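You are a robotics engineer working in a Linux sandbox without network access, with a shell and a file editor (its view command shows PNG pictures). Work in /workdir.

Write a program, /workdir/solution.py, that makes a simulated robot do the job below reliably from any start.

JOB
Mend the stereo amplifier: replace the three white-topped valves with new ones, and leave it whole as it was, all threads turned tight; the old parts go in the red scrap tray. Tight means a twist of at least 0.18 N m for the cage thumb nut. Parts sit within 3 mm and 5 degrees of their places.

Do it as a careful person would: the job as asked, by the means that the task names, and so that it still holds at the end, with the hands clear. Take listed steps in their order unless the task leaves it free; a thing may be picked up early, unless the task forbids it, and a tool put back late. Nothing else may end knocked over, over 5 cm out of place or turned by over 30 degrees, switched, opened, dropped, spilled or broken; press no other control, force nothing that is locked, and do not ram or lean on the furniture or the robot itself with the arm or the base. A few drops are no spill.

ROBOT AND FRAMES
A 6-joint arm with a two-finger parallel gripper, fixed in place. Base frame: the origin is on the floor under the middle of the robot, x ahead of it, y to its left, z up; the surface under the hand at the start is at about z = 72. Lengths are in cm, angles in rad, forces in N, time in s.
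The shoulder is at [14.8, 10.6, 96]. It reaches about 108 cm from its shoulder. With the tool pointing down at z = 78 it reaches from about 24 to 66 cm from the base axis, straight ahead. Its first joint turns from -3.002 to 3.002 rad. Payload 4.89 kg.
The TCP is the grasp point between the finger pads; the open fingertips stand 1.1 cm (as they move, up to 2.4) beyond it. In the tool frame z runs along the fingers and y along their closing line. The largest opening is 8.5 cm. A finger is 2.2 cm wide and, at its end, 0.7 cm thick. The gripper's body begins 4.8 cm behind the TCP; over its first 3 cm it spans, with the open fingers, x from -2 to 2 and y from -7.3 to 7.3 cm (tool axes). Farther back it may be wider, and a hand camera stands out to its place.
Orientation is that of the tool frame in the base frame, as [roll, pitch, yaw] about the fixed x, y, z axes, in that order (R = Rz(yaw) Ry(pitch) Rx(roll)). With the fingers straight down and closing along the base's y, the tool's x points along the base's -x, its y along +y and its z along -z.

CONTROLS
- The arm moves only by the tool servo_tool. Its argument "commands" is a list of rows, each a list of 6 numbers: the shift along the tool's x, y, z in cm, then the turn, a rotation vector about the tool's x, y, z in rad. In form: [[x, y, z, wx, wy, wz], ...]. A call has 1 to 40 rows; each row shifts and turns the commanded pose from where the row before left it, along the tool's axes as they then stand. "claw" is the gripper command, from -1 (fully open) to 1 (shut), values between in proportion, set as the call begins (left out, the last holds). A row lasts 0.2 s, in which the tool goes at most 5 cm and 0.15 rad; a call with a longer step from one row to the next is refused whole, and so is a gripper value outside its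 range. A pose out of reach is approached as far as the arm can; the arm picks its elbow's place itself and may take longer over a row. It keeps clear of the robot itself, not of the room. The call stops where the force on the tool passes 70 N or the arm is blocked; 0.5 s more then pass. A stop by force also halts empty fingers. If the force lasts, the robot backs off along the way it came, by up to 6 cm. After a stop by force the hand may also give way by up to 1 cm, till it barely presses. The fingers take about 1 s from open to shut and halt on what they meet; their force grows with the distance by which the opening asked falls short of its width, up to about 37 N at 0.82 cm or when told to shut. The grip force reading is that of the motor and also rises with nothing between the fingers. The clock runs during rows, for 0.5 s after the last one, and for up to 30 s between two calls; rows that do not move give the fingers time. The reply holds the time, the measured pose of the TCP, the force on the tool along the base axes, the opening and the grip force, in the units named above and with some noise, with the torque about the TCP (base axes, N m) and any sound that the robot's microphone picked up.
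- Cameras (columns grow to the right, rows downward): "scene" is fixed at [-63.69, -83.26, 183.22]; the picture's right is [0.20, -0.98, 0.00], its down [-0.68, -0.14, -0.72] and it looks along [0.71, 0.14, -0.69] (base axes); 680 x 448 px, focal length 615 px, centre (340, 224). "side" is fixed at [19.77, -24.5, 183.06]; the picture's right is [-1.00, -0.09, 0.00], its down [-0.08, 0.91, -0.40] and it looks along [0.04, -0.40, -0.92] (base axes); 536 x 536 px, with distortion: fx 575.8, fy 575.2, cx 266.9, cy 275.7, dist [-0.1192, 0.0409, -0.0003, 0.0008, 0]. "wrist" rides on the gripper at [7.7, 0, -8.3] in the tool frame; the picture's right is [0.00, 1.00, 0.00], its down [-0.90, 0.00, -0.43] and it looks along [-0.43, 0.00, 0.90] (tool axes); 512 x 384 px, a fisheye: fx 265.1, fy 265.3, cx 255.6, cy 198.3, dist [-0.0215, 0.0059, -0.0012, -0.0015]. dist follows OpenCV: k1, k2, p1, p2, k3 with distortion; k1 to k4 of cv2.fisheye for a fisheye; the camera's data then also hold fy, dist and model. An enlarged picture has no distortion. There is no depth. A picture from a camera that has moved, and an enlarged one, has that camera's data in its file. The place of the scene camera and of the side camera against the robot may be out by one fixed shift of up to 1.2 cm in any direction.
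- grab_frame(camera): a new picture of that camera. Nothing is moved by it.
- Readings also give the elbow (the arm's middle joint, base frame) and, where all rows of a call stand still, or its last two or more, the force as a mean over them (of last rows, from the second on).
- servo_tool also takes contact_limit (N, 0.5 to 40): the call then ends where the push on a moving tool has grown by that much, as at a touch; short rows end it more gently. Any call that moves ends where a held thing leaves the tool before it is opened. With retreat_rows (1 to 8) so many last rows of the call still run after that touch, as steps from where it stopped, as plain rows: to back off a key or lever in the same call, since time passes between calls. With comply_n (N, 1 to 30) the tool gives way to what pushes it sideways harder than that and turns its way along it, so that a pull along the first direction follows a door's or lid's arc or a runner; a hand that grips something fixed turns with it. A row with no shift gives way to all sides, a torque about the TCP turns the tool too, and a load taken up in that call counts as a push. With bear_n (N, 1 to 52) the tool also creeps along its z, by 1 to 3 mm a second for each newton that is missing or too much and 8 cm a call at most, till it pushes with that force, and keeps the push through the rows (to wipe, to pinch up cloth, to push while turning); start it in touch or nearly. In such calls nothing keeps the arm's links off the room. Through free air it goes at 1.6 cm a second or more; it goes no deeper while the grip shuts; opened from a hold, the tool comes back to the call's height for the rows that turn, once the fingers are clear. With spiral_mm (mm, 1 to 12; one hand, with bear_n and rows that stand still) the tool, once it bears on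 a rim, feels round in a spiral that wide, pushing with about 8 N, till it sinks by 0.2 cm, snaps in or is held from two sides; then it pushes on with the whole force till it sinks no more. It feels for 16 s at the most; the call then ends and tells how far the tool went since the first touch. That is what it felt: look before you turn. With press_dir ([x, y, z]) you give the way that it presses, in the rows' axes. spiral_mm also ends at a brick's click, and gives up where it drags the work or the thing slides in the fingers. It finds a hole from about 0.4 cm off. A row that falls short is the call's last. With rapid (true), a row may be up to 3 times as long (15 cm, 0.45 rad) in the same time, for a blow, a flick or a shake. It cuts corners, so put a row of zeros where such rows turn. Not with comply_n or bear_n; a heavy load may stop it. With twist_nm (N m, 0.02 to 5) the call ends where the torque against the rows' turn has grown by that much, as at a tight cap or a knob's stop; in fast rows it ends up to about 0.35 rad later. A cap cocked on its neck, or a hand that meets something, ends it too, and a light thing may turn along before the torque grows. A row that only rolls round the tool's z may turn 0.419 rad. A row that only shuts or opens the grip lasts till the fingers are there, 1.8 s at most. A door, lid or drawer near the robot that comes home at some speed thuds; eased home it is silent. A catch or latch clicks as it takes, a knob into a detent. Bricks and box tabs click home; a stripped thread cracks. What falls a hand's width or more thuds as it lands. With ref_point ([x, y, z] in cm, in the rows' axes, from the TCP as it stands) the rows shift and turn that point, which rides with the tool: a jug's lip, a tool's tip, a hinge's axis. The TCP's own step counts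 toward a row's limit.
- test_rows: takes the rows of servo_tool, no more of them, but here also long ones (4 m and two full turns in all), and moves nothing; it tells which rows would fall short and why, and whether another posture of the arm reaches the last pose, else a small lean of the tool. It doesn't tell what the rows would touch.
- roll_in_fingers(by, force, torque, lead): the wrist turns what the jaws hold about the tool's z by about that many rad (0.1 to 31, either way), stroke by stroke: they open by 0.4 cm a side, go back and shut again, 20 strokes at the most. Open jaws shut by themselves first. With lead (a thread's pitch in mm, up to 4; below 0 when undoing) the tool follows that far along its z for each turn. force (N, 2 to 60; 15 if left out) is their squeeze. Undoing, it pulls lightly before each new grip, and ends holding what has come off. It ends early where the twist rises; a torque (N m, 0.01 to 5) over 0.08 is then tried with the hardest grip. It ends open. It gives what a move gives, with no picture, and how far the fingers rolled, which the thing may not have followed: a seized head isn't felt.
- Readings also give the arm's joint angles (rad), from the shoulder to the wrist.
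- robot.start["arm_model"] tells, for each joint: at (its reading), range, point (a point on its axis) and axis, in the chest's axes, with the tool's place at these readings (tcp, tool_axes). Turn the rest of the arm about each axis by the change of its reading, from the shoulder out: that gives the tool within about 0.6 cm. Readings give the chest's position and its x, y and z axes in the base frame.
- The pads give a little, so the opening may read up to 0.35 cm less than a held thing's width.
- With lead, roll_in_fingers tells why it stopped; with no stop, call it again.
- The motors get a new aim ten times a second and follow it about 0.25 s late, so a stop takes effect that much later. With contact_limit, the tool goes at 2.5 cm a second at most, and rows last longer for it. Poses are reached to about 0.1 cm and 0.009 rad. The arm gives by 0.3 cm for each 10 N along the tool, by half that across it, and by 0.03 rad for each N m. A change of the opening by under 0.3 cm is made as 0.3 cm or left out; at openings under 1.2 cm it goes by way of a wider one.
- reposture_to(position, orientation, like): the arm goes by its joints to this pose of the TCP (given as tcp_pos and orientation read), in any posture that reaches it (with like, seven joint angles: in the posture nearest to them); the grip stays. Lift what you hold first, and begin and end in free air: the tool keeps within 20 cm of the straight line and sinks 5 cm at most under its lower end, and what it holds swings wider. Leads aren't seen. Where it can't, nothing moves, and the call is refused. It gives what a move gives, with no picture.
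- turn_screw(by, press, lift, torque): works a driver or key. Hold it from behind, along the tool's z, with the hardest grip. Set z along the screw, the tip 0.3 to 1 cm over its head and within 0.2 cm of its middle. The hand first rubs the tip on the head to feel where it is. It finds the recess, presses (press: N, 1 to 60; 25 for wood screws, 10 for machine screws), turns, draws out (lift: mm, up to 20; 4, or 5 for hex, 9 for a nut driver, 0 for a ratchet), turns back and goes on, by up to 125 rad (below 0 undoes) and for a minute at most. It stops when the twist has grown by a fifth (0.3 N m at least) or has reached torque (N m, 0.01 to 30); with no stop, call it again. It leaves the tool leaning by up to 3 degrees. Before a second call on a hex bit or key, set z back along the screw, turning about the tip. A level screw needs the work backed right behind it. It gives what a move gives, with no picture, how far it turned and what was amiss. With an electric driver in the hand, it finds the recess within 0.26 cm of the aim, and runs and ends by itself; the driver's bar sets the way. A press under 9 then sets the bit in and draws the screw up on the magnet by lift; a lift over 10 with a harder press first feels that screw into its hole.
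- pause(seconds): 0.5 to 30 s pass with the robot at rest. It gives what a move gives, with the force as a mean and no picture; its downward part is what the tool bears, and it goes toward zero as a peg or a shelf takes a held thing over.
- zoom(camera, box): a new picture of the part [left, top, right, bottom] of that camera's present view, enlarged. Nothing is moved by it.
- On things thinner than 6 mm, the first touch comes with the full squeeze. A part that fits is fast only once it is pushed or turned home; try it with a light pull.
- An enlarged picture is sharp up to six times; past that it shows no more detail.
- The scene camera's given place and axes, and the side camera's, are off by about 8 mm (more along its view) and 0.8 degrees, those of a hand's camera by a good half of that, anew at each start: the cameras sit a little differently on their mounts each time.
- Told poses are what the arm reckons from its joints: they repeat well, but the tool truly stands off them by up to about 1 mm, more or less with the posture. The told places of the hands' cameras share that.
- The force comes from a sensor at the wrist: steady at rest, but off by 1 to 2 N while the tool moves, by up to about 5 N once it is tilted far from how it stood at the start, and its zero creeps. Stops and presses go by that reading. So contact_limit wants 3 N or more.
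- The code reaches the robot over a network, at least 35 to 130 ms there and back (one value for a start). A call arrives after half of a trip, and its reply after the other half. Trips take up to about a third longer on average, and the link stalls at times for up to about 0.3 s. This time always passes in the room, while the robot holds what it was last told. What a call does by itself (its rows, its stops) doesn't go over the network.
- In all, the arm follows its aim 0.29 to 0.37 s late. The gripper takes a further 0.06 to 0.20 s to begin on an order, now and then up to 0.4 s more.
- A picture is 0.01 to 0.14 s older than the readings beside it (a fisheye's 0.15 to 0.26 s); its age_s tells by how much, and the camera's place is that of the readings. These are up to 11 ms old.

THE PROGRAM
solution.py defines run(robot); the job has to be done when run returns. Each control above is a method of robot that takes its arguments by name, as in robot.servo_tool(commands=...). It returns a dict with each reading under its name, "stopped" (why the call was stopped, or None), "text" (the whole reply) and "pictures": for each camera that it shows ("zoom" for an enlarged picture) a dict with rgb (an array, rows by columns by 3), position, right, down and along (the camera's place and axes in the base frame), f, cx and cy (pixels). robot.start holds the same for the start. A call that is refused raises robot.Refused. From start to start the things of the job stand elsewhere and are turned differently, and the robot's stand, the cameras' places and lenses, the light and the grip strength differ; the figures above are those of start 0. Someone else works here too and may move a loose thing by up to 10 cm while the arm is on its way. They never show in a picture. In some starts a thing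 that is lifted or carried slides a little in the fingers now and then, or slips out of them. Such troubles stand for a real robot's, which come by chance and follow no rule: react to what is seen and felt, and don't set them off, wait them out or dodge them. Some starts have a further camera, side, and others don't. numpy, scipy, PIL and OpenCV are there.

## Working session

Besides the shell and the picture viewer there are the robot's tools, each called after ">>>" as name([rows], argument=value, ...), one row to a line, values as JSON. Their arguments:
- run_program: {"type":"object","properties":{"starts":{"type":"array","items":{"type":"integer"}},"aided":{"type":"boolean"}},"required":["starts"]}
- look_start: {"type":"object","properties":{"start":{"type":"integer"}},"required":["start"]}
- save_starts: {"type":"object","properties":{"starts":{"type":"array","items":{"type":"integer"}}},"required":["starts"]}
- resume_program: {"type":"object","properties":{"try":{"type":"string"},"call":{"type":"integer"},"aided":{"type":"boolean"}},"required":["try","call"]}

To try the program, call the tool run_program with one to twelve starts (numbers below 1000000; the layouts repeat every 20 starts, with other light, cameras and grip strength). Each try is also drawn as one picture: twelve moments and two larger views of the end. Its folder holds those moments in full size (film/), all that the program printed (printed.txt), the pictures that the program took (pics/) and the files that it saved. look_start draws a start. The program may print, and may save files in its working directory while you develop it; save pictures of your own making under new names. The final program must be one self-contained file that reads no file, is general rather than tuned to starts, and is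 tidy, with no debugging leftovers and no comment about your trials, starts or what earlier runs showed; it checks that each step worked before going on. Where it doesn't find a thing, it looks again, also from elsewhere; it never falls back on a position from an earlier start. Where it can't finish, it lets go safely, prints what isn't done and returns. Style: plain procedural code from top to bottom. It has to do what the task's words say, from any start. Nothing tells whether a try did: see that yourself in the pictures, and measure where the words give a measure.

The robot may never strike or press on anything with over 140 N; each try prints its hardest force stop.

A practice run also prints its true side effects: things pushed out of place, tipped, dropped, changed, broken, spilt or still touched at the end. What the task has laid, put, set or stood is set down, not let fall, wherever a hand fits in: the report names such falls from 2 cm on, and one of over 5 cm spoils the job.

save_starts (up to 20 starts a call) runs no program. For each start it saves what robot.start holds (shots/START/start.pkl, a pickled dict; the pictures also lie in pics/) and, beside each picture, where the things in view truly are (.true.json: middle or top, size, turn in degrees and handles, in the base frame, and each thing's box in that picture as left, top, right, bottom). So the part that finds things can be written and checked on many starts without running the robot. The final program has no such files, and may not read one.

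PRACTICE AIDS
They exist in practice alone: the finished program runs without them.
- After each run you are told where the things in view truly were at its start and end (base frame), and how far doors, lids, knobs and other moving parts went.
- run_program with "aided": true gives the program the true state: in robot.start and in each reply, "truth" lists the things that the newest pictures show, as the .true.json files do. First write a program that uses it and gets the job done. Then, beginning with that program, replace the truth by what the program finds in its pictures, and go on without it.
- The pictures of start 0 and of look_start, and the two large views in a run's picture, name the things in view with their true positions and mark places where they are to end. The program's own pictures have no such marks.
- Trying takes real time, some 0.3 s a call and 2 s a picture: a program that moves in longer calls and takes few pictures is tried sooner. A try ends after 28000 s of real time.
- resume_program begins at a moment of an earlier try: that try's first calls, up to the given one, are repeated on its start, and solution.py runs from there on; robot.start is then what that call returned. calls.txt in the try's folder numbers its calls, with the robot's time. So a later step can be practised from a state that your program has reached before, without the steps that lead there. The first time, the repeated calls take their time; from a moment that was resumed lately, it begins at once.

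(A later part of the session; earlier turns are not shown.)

View /workdir/v/a.png

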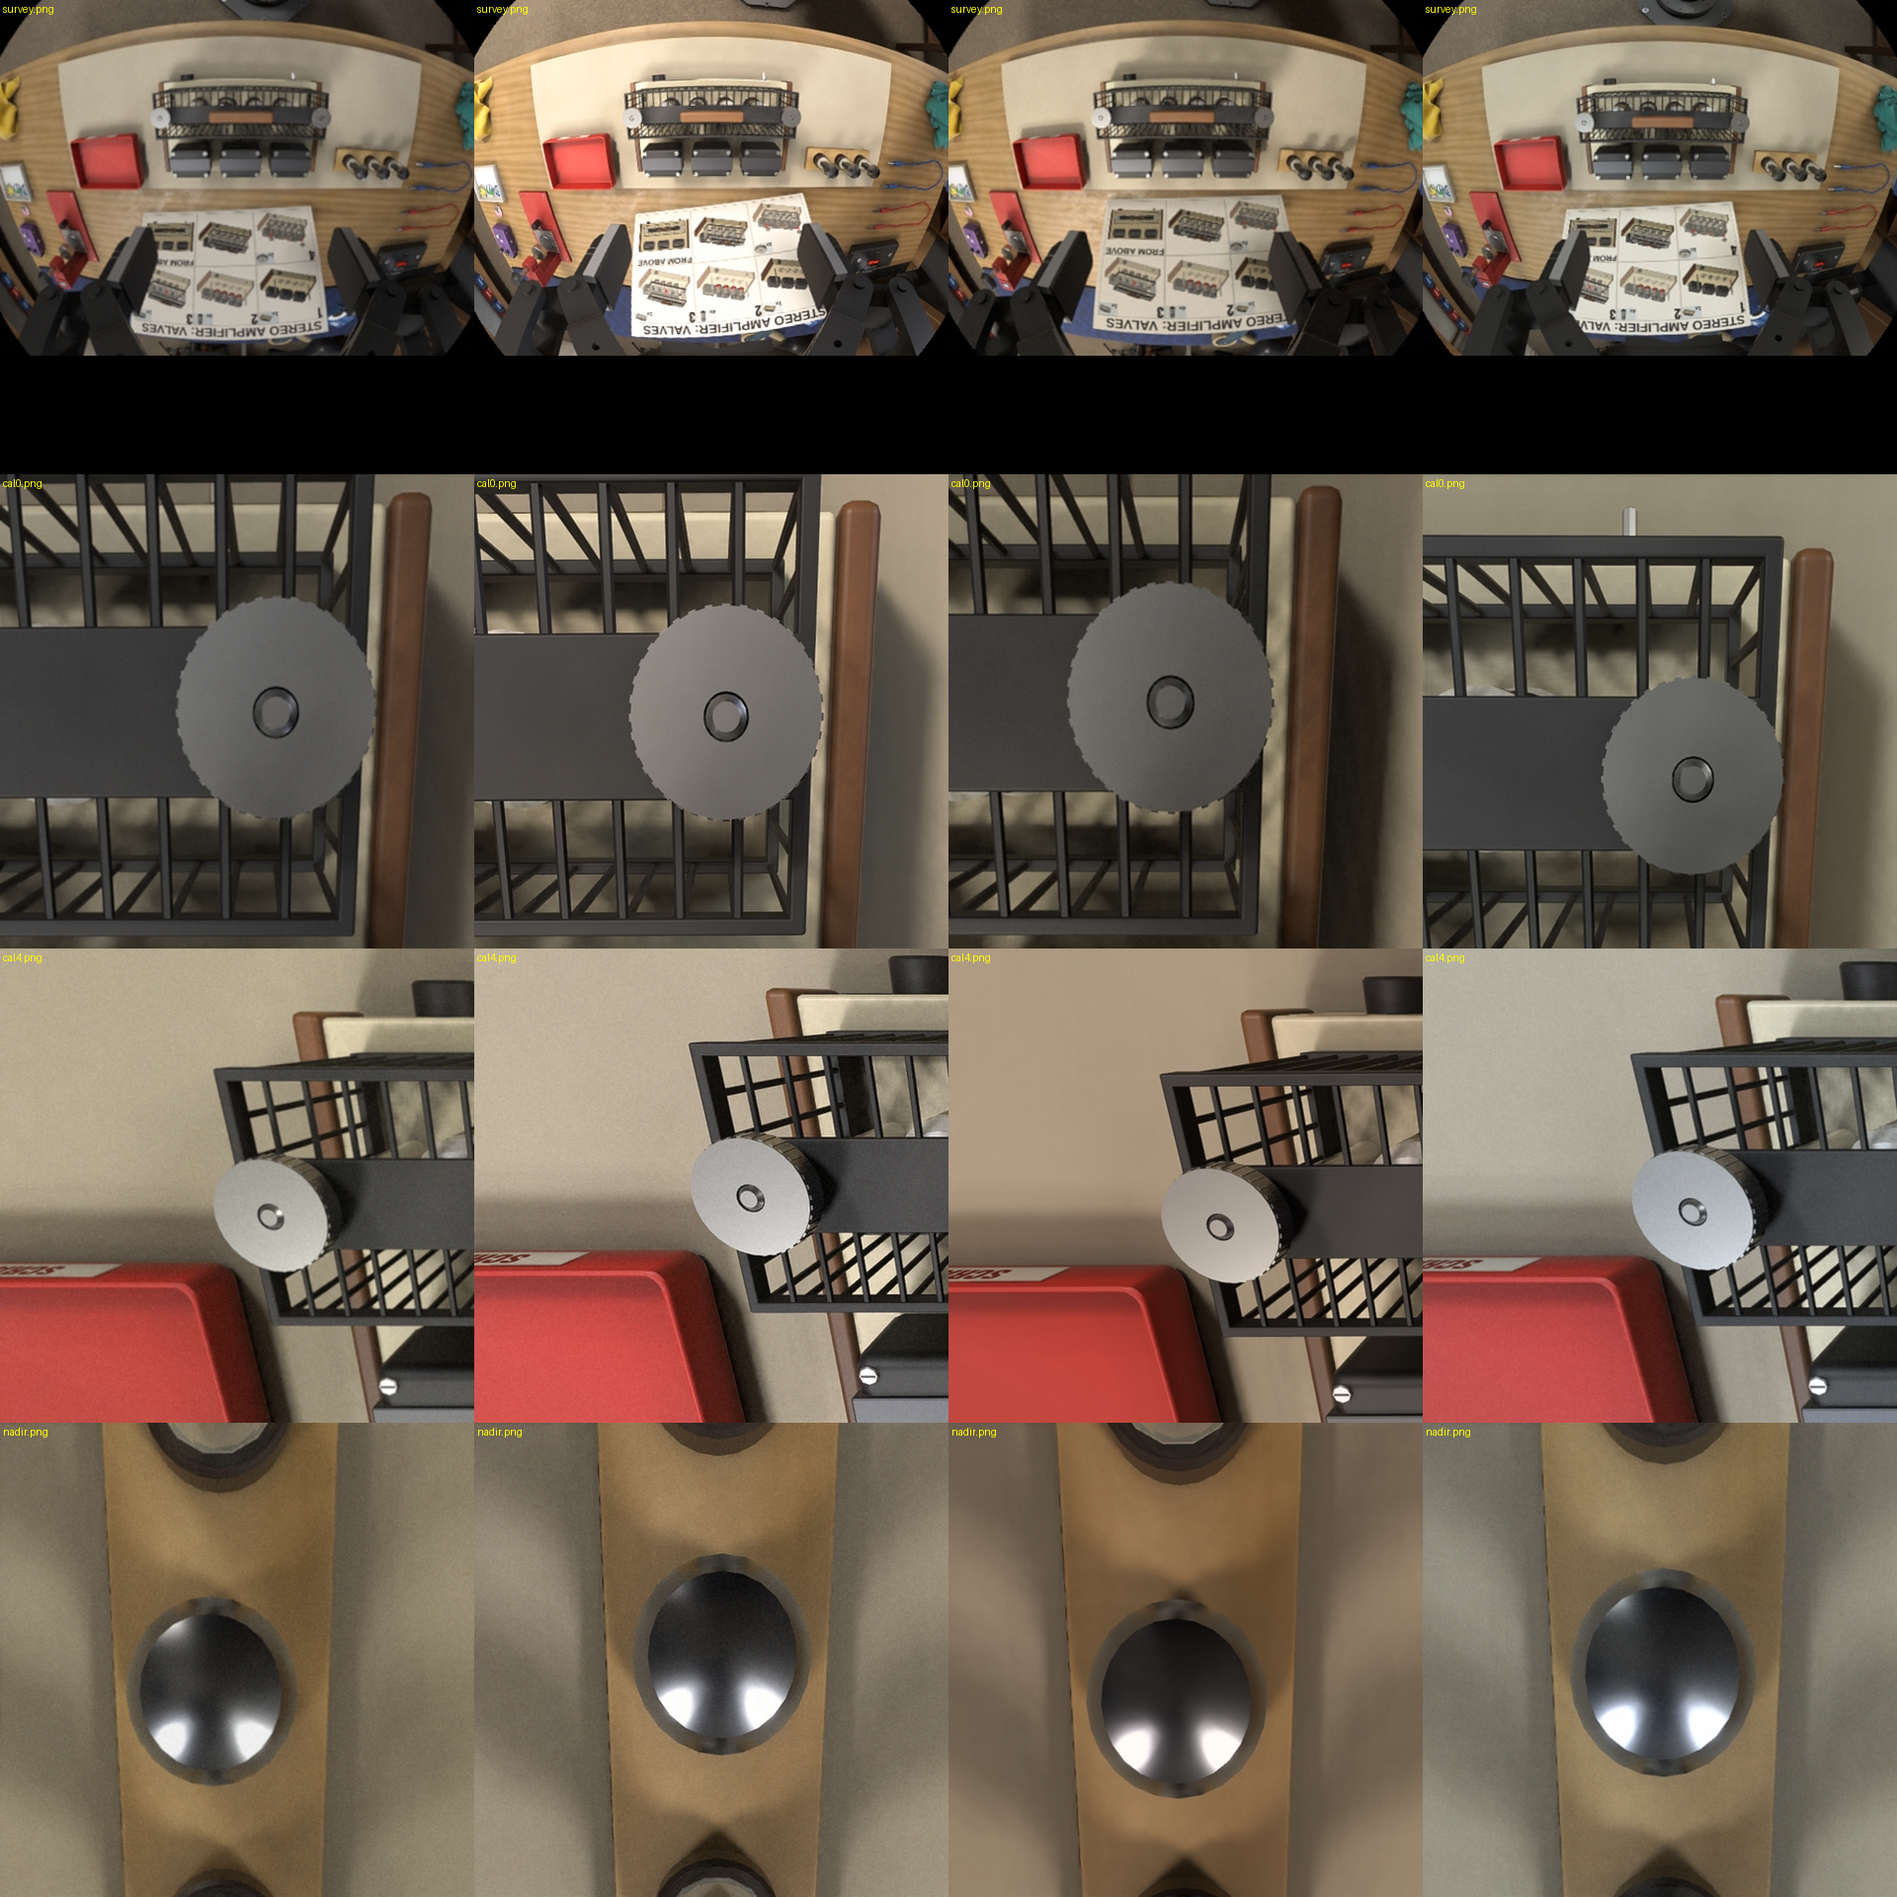

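```bash
cd /workdir; ls; cat dev/xlib.py
```

```text
dev
pics
runs
shots
solution.py
start0
summ.py
v
import numpy as np, cv2, pickle, json, time
from scipy.spatial.transform import Rotation as Rot
S={'n':0}
KNOWN=('time','tcp_pos','orientation','force','torque','width','finger_force','joint angles','elbow','joints allow','chest')
def extra(r): return [l[:60] for l in r['text'].split('\n') if not l.startswith(KNOWN)]
def note(r,tag=''):
    S['r']=r; S['p']=np.array(r['tcp_pos'],float); S['R']=Rot.from_euler('xyz',r['orientation']).as_matrix()
    if tag: print(tag,r['time'],'p',loc(S['p']).round(2).tolist(),'tilt',S['R'][:2,2].round(3).tolist(),'F',r['force'],'T',r['torque'],'w',r['width'],r['finger_force'],'q6',r['joint angles'][-1],*extra(r))
    return r
def sync(free=True):
    e=S['p']-S['ap']; S['ap']=S['p']-np.clip(e,-.07,.07)
    w=Rot.from_matrix(S['R']@S['aR'].T).as_rotvec(); S['aR']=Rot.from_rotvec(-np.clip(w,-.0055,.0055)).as_matrix()@S['R']
def reset(): S['ap']=S['p'].copy(); S['aR']=S['R'].copy()
def servo(robot,rows,tag='',free=True,**k):
    rows=[[float(v) for v in r] for r in rows]
    p0=S['ap'].copy()
    r=robot.servo_tool(commands=rows,**k)
    for row in rows:
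        S['ap']=S['ap']+S['aR']@np.array(row[:3]); S['aR']=S['aR']@Rot.from_rotvec(row[3:]).as_matrix()
    note(r,tag or ('STOP' if r['stopped'] else ''))
    if r['stopped']:
        d=S['ap']-p0
        if np.linalg.norm(d)>1e-3: d/=np.linalg.norm(d); S['ap']=p0+d*((S['p']-p0)@d)
        w=Rot.from_matrix(S['aR'].T@S['R']).as_rotvec(); S['aR']=S['aR']@Rot.from_rotvec([0,0,w[2]*(abs(w[2])>.02)]).as_matrix()
    elif free: sync()
    return r
def down(a):
    return np.array([[np.cos(a),np.sin(a),0],[np.sin(a),-np.cos(a),0],[0,0,-1.]]).T
def rows_to(p,R,step=4.5,turn=0.14):
    p0,R0=S['ap'],S['aR']
    w=Rot.from_matrix(R0.T@R).as_rotvec()
    n=int(max(1,np.ceil(np.linalg.norm(p-p0)/step),np.ceil(np.linalg.norm(w)/turn)))
    return [[*((R0@Rot.from_rotvec(w*i/n).as_matrix()).T@(p-p0)/n),*(w/n)] for i in range(n)]
def go(robot,p,R=None,step=4.5,still=0,tag='',**k):
    p=np.array(p,float); R=S['aR'] if R is None else R
    rows=rows_to(p,R,step)+[[0.]*6]*still
    while len(rows)>40:
        r=servo(robot,rows[:40],**k); rows=rows[40:]
        if r['stopped']: return r
    return servo(robot,rows,tag,**k)
def spin(robot,by,dz=0,**k):
    n=int(np.ceil(abs(by)/.4)); return servo(robot,[[0,0,dz/n,0,0,by/n]]*n,**k)
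def keep(pic,name):
    pickle.dump((pic,S['p'],S['R']),open(name+'.pkl','wb'))
    cv2.imwrite(name+'.png',pic['rgb'][:,:,::-1])
def grab(robot,name,cam='wrist'):
    r=robot.grab_frame(camera=cam); S['g']=r; keep(r['pictures'][cam],name); return r['pictures'][cam]
def project(pic,P):
    d=np.atleast_2d(P)-pic['position']
    x,y,z=d@pic['right'],d@pic['down'],d@pic['along']
    fy=pic.get('fy',pic['f'])
    if pic.get('model')=='fisheye':
        r=np.hypot(x,y); t=np.arctan2(r,z); k=pic['dist']
        td=t*(1+k[0]*t**2+k[1]*t**4+k[2]*t**6+k[3]*t**8)
        u,v=x*td/r,y*td/r
    else: u,v=x/z,y/z
    return np.stack([pic['f']*u+pic['cx'],fy*v+pic['cy']],-1)
def zoom(robot,name,box,cam='wrist'):
    r=robot.zoom(camera=cam,box=[int(b) for b in box]); p=r['pictures']['zoom']; keep(p,name); S['g']=r
    return p
def zoom_at(robot,name,P,half=43):
    pic=dict(S['wr']); 
    pic['position']=S['p']+S['R']@S['cp']
    for k in('right','down','along'): pic[k]=S['R']@S['c'+k]
    u,v=project(pic,np.array(P,float))[0]
    u=np.clip(u,half,512-half); v=np.clip(v,half,384-half)
    return zoom(robot,name,[u-half,v-half,u+half,v+half])
def zoom_fix(robot,name,P,cam='scene',half=57):
    pic=robot.grab_frame(camera=cam)['pictures'][cam]; u,v=project(pic,np.array(P,float))[0]
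    h,w=pic['rgb'].shape[:2]; u=np.clip(u,half,w-half); v=np.clip(v,half,h-half)
    return zoom(robot,name,[u-half,v-half,u+half,v+half],cam)
def init(robot):
    note(robot.start,'start'); reset()
    w=robot.start.get('pictures',{}).get('wrist') or robot.grab_frame(camera='wrist')['pictures']['wrist']
    S['wr']=w; S['cp']=S['R'].T@(w['position']-S['p'])
    for k in('right','down','along'): S['c'+k]=S['R'].T@w[k]
def claw(w): return float(np.clip(1-2*w/8.5,-1,1))
def grip(robot,c,n=1,tag=''): return servo(robot,[[0.]*6]*n,tag,free=False,claw=c)
def truth(robot,words=('valve','nut'),cam='wrist'):
    r=robot.grab_frame(camera=cam)
    for t in r['truth'] if isinstance(r['truth'],list) else r['truth']['things']:
        if words is None or any(w in t['name'] for w in words): print('   T',t['name'],loc(np.array(t.get('centre',t.get('top')))).round(2).tolist(),t.get('yaw'),t.get('tilt'),t.get('foot_top_z'))
C=np.array([22.63,-60.81,0]); a=np.radians(-135)
ex=np.array([np.cos(a),np.sin(a),0]); ey=np.array([-np.sin(a),np.cos(a),0]); ez=np.array([0,0,1.])
W=lambda x,y,z:C+x*ex+y*ey+z*ez
loc=lambda p:np.array([(p-C)@ex,(p-C)@ey,p[2]])
```

```bash
cd /workdir; cat dev/e6.py; cat dev/e7.py; cat dev/kin.py; cat dev/mont.py
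```

```text
FR=down(a-np.pi/2); LF=down(a+np.pi)
def unscrew(robot,x):
    go(robot,W(x,0,100),FR,claw=claw(4.2))
    q=S['r']['joint angles'][-1]
    spin(robot,2.85-q)
    go(robot,W(x,0,92.4),still=1)
    for i in range(18):
        grip(robot,1)
        spin(robot,-5.7,-.09,free=False)
        f0=S['r']['force'][2]
        if i>=3:
            r=servo(robot,[[0,0,-.25,0,0,0],[0]*6,[0]*6],'pull',free=False)
            if r['force'][2]-f0>-2.5 : break
            servo(robot,[[0,0,.25,0,0,0]],free=False)
        grip(robot,claw(3.8))
        spin(robot,5.7,S['ap'][2]-(92.4+.09*(i+1)))
    servo(robot,[[0,0,-.5,0,0,0]]*8,contact_limit=6)
    spin(robot,q-S['r']['joint angles'][-1])
def put(robot,p,z,w=4.2):
    go(robot,W(*p,S['ap'][2])); go(robot,W(*p,z+1))
    go(robot,W(*p,z-1),step=.1,contact_limit=4,tag='put'); grip(robot,claw(w)); go(robot,W(*p,102))
def pull(robot,x):
    go(robot,W(x,0,103),LF,claw=claw(5)); go(robot,W(x,0,91)); go(robot,W(x,0,87.5),step=.5,contact_limit=5)
    grip(robot,1,2,'grip'); go(robot,W(x,0,90),step=.2,tag='pull'); go(robot,W(x,0,103))
def lay(robot,x,tilt,name):
    t=np.radians(tilt)
    R=Rot.from_rotvec(ex*t).as_matrix()@down(a+np.pi/2)
    go(robot,W(x,8,103)); go(robot,W(x,8,97),down(a+np.pi/2))
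    tcp=W(x,15.5 if tilt else 11.5,75.2+.8*np.sin(t))-7.4*R[:,2]
    go(robot,tcp+[0,0,8],R,tag='tilt'); zoom_fix(robot,name+'a',tcp+[0,0,5],'side',45)
    go(robot,tcp+[0,0,1]); go(robot,tcp-[0,0,1],step=.1,contact_limit=4,tag='lay'); zoom_fix(robot,name+'b',tcp,half=70); truth(robot,('white',))
    grab(robot,name+'w')
    grip(robot,claw(4.5),3,'open'); go(robot,S['ap']-3*R[:,2]+[0,0,2]); go(robot,S['ap']+[0,0,12]); go(robot,W(x,8,103),down(a+np.pi/2)); truth(robot,('white',)); zoom_fix(robot,name+'c',tcp,half=70)
    go(robot,W(x,8,103),LF)
def new(robot,xh,x,name,dx=0):
    go(robot,W(xh,11.5,103),LF,claw=claw(5)); go(robot,W(xh,11.5,86)); go(robot,W(xh,11.5,82.7),step=.5,contact_limit=5)
    grip(robot,1,2,'grip'); go(robot,W(xh,11.5,85),step=.2,tag='take'); go(robot,W(xh,11.5,103))
    go(robot,W(x,0,103)); zoom_at(robot,name+'a',S['p']-[0,0,4],70); go(robot,W(x+dx,0,90),still=1,tag='over'); truth(robot,('mirror',)); zoom_at(robot,name+'b',S['p']-[0,0,4],70)
    go(robot,W(x+dx,0,86),step=.1,contact_limit=4,tag='touch')
    for i in range(12):
        r=servo(robot,[[0,0,.1,0,0,0]]*2+[[0]*6]*2,'push',free=False)
        if r['force'][2]>40: break
    truth(robot,('mirror',))
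    grip(robot,claw(5)); go(robot,W(x,0,103))
def screw(robot,p,x):
    go(robot,W(*p,100),FR,claw=claw(4.5)); go(robot,W(*p,77.3)); grip(robot,1,1,'grip'); go(robot,W(*p,100)); go(robot,W(x,0,100))
    q=S['r']['joint angles'][-1]; spin(robot,-2.85-q)
    go(robot,W(x,0,94.5),still=1); truth(robot,('nut',))
    go(robot,W(x,0,92),step=.1,contact_limit=4,tag='touch'); truth(robot,('nut',))
    for i in range(12):
        servo(robot,[[0,0,.1,0,0,0]],free=False)
        r=spin(robot,5.7,.09,free=False,tag='turn',twist_nm=.12); truth(robot,('nut',))
        if r['stopped']: break
        grip(robot,claw(3.8)); spin(robot,-5.7,-.1); grip(robot,1)
    for i in range(3):
        servo(robot,[[0,0,0,0,0,.04]]*20+[[0]*6]*2,'tight',free=False,twist_nm=.12); note(robot.pause(seconds=.5),'  p'); truth(robot,('nut',))
        if abs(S['r']['torque'][2])>.25: break
    grip(robot,claw(4.5),tag='open'); go(robot,W(x,0,100)); spin(robot,q-S['r']['joint angles'][-1])
def run(robot):
    init(robot)
    for x,p in ((-10.8,(20,-8)),(10.8,(26,-8))):
        unscrew(robot,x); go(robot,W(x,0,100),FR); put(robot,p,77.3)
    go(robot,W(0,0,100),LF); go(robot,W(0,0,93.2)); grip(robot,1)
    go(robot,W(0,0,107),step=.5,contact_limit=8,tag='lift'); put(robot,(-28.5,-5),88)
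    for x,xt,tilt,n in ((-6.9,35,55,'f0'),(-2.3,30,60,'f1'),(6.9,25,0,'f2')):
        pull(robot,x); lay(robot,xt,tilt,n)
    for xh,x,n,dx in ((-23.5,6.9,'g0',0),(-29,-2.3,'g1',.15),(-34.5,-6.9,'g2',.25)):
        new(robot,xh,x,n,dx)
    go(robot,W(-28.5,-5,103),LF); go(robot,W(-28.5,-5,88)); grip(robot,1); go(robot,W(-28.5,-5,107),step=2); go(robot,W(0,0,107),step=2)
    go(robot,W(0,0,96),step=.5,contact_limit=5,tag='cage'); grab(robot,'h0'); truth(robot,('cage',))
    go(robot,W(0,0,92),step=.15,contact_limit=5,tag='cage'); truth(robot,('cage',)); grip(robot,claw(4)); go(robot,W(0,0,100))
    screw(robot,(20,-8),-10.8)
    screw(robot,(26,-8),10.8)
def tv(robot,tag):
    r=robot.grab_frame(camera='wrist'); keep(r['pictures']['wrist'],tag)
    T=r['truth'] if isinstance(r['truth'],list) else r['truth']['things']
    for t in T:
        d=S['R'].T@(np.array(t.get('centre',[0,0,0]))-S['p'])
        if 'mirror' in t['name'] and np.linalg.norm(d-[0,0,3.2])<3: print('  held',tag,d.round(2),t['tilt'],t['yaw'],S['r']['width'])
    return T
def cam_over(robot,P,z,ang):
    R=down(a+ang); p=np.array([P[0],P[1],z])-7.7*R[:,0]
    d=Rot.from_matrix(S['aR'].T@R).as_rotvec()[2]; q=S['r']['joint angles'][-1]
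    if abs(q+d)>2.9: spin(robot,d-np.sign(d)*2*np.pi)
    go(robot,p,R,still=1)
def run(robot):
    global C,a,ex,ey
    T=robot.start['truth']; T=T if isinstance(T,list) else T['things']
    cage=[t for t in T if t['name']=='valve cage'][0]
    a=np.radians(cage['yaw']); C=np.array([*(np.round(np.array(cage['centre'][:2])/.70711)*.70711),0])
    ex=np.array([np.cos(a),np.sin(a),0]); ey=np.array([-np.sin(a),np.cos(a),0])
    init(robot); json.dump({'C':C.tolist(),'a':a},open('frame.json','w'))
    FR=down(a-np.pi/2); LF=down(a+np.pi)
    go(robot,W(0,2,115),FR,still=1); tv(robot,'survey'); zoom(robot,'surveyz',[150,40,362,252])
    n=0
    for x,z,ang,off in ((-10.8,99,-np.pi/2,7.7),(-10.8,97,-np.pi/2+2,0),(-10.8,97,-np.pi/2-1.7,0),(0,104,-np.pi/2,3),(10.8,97,-np.pi/2-1.7,0),(10.8,97,-np.pi/2+2,0),(10.8,99,-np.pi/2,7.7)):
        R=down(a+ang); d=Rot.from_matrix(S['aR'].T@R).as_rotvec()[2]
        if abs(S['r']['joint angles'][-1]+d)>2.9: spin(robot,d-np.sign(d)*2*np.pi)
        go(robot,W(x,0,z)-off*R[:,0],R,still=1,tag='cal')
        for xx in ((x,) if x else (-10.8,10.8)):
            zoom_at(robot,'cal%d'%n,W(xx,0,91.3),50); n+=1
    go(robot,W(30,5,105),FR,still=1); tv(robot,'tray')
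    go(robot,W(-29,5,105),FR,still=1,claw=claw(5)); tv(robot,'holder')
    cam_over(robot,W(-29,11.5,0),92,np.pi); zoom_at(robot,'nadir',W(-29,11.5,82),50)
    go(robot,W(-29,11.5,92)); go(robot,W(-29,11.5,86)); go(robot,W(-29,11.5,82.7),step=.5,contact_limit=5,still=1)
    zoom(robot,'v0',[186,140,326,280])
    grip(robot,1,2,'grip'); go(robot,W(-29,11.5,86),step=.5,still=1); tv(robot,'h0'); zoom(robot,'v1',[186,140,326,280])
    for i,P in enumerate((W(-29,-3,86),W(-22,-3,103),W(0,-8,103),W(-29,-3,100),W(-29,11.5,86))):
        go(robot,P,still=1); tv(robot,'h%d'%(i+1))
        if i in(0,3): zoom(robot,'v%d'%(i+2),[186,140,326,280])
    go(robot,W(-29,11.5,82),step=.1,contact_limit=4,tag='back'); grip(robot,claw(5)); go(robot,W(-29,11.5,100))
import pickle, json, glob, numpy as np
from scipy.spatial.transform import Rotation as Rot
from scipy.optimize import least_squares
def load(s):
    d=pickle.load(open(f'/workdir/shots/{s}/start.pkl','rb'))
    T=[t for f in glob.glob(f'/workdir/shots/{s}/pics/*.true.json') for t in json.load(open(f))['things']]
    cage=[t for t in T if t['name']=='valve cage'][0]
    a=np.radians(cage['yaw']); B=Rot.from_euler('z',a).as_matrix(); C=np.array([*cage['centre'][:2],0])
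    return d,C,B
def fk(m,q):
    R=np.eye(3); t=np.zeros(3); pts=[]
    for i in range(7):
        p=np.array(m['point'][i]); pts.append(R@p+t+[0,0,96])
        Ri=Rot.from_rotvec(np.array(m['axis'][i])*(q[i]-m['at'][i])).as_matrix()
        t=t+R@(p-Ri@p); R=R@Ri
    return R@np.array(m['tcp'])+t+[0,0,96], R@np.array(m['tool_axes']).T, np.array(pts)
def ik(m,p,R,q0):
    def f(q):
        a,b,_=fk(m,q); return np.r_[a-p,30*Rot.from_matrix(b@R.T).as_rotvec(),q[2]]
    r=least_squares(f,q0); return r.x,np.abs(r.fun).max()
def down(a): return np.array([[np.cos(a),np.sin(a),0],[np.sin(a),-np.cos(a),0],[0,0,-1.]]).T
if __name__=='__main__':
  np.set_printoptions(precision=2,suppress=True,linewidth=200)
  for s in (0,1,2,4,6,8,12,15,17,18):
    d,C,B=load(s); m=d['arm_model']
    print(s,'base local',B.T@(np.array([6,0,0])-C))
    for x in (25,35):
        tilt=np.radians(55)
        Rl=Rot.from_euler('x',tilt).as_matrix()@down(np.pi/2)
        foot=np.array([x,16,75.9]); p=foot-7.4*Rl[:,2]
        q0=np.array([np.arctan2(*(C+B@p)[1::-1])-.2,.6,0,1.2,1.2,1.57,0])
        q,e=ik(m,C+B@p,B@Rl,q0); pts=(fk(m,q)[2]-C)@B
        print('   ',x,q,round(e,2),'w1',pts[4],'w2',pts[5],'w3',pts[6])
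    for nm,p,ang in (('valve',[6.9,0,87.5],np.pi),('valve',[6.9,0,87.5],0),('nut',[10.8,0,105],-np.pi/2),('cage',[-28,-4,107],np.pi)):
        p=np.array(p); q0=np.array([np.arctan2(*(C+B@p)[1::-1])-.2,.4,0,1.2,1.6,1.57,0])
        q,e=ik(m,C+B@p,B@down(ang),q0); print('   ',nm,round(ang,1),q[[0,3,6]],round(e,2),end=';')
    print()
import sys
from PIL import Image, ImageDraw
out,cols,size=sys.argv[1],int(sys.argv[2]),int(sys.argv[3]); fs=sys.argv[4:]
ims=[Image.open(f).convert('RGB') for f in fs]
ims=[im.resize((size,int(size*im.height/im.width)),Image.LANCZOS) for im in ims]
h=max(im.height for im in ims); rows=(len(ims)+cols-1)//cols
W=Image.new('RGB',(cols*size,rows*h))
for i,im in enumerate(ims):
    ImageDraw.Draw(im).text((3,3),fs[i].split('/')[-1] if len(set(f.split('/')[-1] for f in fs))>1 else fs[i],fill=(255,255,0)); W.paste(im,((i%cols)*size,(i//cols)*h))
W.save(out)
```

```bash
cd /workdir; python3 dev/mont.py v/a.png 4 400 shots/{0,1,2,3,4,5,6,7,8,9,10,11}/pics/*scene.png; python3 dev/mont.py v/b.png 4 400 shots/{0,1,2,3,4,5,6,7,8,9,10,11}/pics/*wrist.png; ls shots/0/pics runs/008_start1; cat shots/0/pics/*scene.true.json | head -c 2500
```

```text
runs/008_start1:
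cal0.pkl
cal0.png
cal1.pkl
cal1.png
cal2.pkl
cal2.png
cal3.pkl
cal3.png
cal4.pkl
cal4.png
cal5.pkl
cal5.png
cal6.pkl
cal6.png
cal7.pkl
cal7.png
calls.txt
film
film.png
frame.json
h0.pkl
h0.png
h1.pkl
h1.png
h2.pkl
h2.png
h3.pkl
h3.png
h4.pkl
h4.png
h5.pkl
h5.png
holder.pkl
holder.png
nadir.pkl
nadir.png
pics
printed.txt
solution.py
survey.pkl
survey.png
surveyz.pkl
surveyz.png
tray.pkl
tray.png
v0.pkl
v0.png
v1.pkl
v1.png
v2.pkl
v2.png
v5.pkl
v5.png

shots/0/pics:
000_scene.json
000_scene.png
000_scene.true.json
000_side.json
000_side.png
000_side.true.json
000_wrist.json
000_wrist.png
000_wrist.true.json
{"time_s": 0.0, "things": [{"name": "valve cage", "centre": [22.6, -60.8, 86.4], "size": [24.4, 6.8, 12.8], "yaw": -135.0, "tilt": 0, "foot_top_z": [80.0, 92.8], "box": [263, 198, 351, 312]}, {"name": "mirror-topped valve", "centre": [55.2, -44.5, 79.6], "size": [3.1, 3.1, 8.5], "yaw": -135.0, "tilt": 0, "foot_top_z": [75.3, 83.8], "box": [268, 153, 281, 182]}, {"name": "mirror-topped valve", "centre": [51.3, -48.4, 79.6], "size": [3.1, 3.1, 8.5], "yaw": -135.0, "tilt": 0, "foot_top_z": [75.3, 83.8], "box": [278, 164, 291, 193]}, {"name": "mirror-topped valve", "centre": [21.0, -62.4, 84.4], "size": [3.1, 3.1, 8.5], "yaw": -135.0, "tilt": 0, "foot_top_z": [80.1, 88.6], "box": [304, 247, 316, 278]}, {"name": "mirror-topped valve", "centre": [47.4, -52.3, 79.6], "size": [3.1, 3.1, 8.5], "yaw": -135.0, "tilt": 0, "foot_top_z": [75.3, 83.8], "box": [289, 176, 302, 206]}, {"name": "cage thumb nut", "centre": [30.3, -53.2, 90.6], "size": [2.8, 2.8, 1.4], "yaw": -135.0, "tilt": 0, "foot_top_z": [89.9, 91.3], "box": [272, 198, 285, 210]}, {"name": "cage thumb nut", "centre": [15.0, -68.4, 90.6], "size": [2.8, 2.8, 1.4], "yaw": -135.0, "tilt": 0, "foot_top_z": [89.9, 91.3], "box":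 [326, 260, 340, 273]}, {"name": "white-topped valve", "centre": [27.5, -55.9, 84.4], "size": [3.1, 3.1, 8.5], "yaw": -135.0, "tilt": 0, "foot_top_z": [80.1, 88.6], "box": [282, 221, 294, 251]}, {"name": "white-topped valve", "centre": [24.3, -59.2, 84.4], "size": [3.1, 3.1, 8.5], "yaw": -135.0, "tilt": 0, "foot_top_z": [80.1, 88.6], "box": [293, 235, 307, 264]}, {"name": "white-topped valve", "centre": [17.8, -65.7, 84.4], "size": [3.1, 3.1, 8.5], "yaw": -135.0, "tilt": 0, "foot_top_z": [80.1, 88.6], "box": [315, 261, 330, 292]}, {"name": "scrap", "top": [9.6, -90.2, 75.2], "size": [16.4, 11.4], "yaw": -135.0}, {"name": "blue lead plug", "centre": [68.4, -33.4, 72.7], "size": [1.4, 1.4, 3.4], "yaw": 137.0, "tilt": 90, "foot_top_z": [72.0, 73.4], "box": [245, 146, 259, 162]}, {"name": "teal band t-shirt", "centre": [69.3, -8.4, 75.1], "corners": [[77.2, -16.6, 72.4], [78.7, -2.5, 72.2], [60.1, -4.4, 72.7], [61.0, -14.9, 73.1]], "top_z": 82.7, "own_corners": [[64.6, -13.2, 72.2], [68.4, -8.8, 72.1], [78.6, -12.9, 72.1], [60.2, -6.9, 72.1]], "lies_open": 0.21, "neck": [77.1, -1.9, 72.2], "box": [138, 105, 206, 162]}, {"name": "blue lead plug", "centre": [73.3, -38.4, 72.7], "size": [1.4, 1.4, 3.4], "yaw": -46.0, "tilt": 90, "foot_top_z": [72.0, 73.4], "box": [267, 138, 281, 153]}, {"name": "
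```

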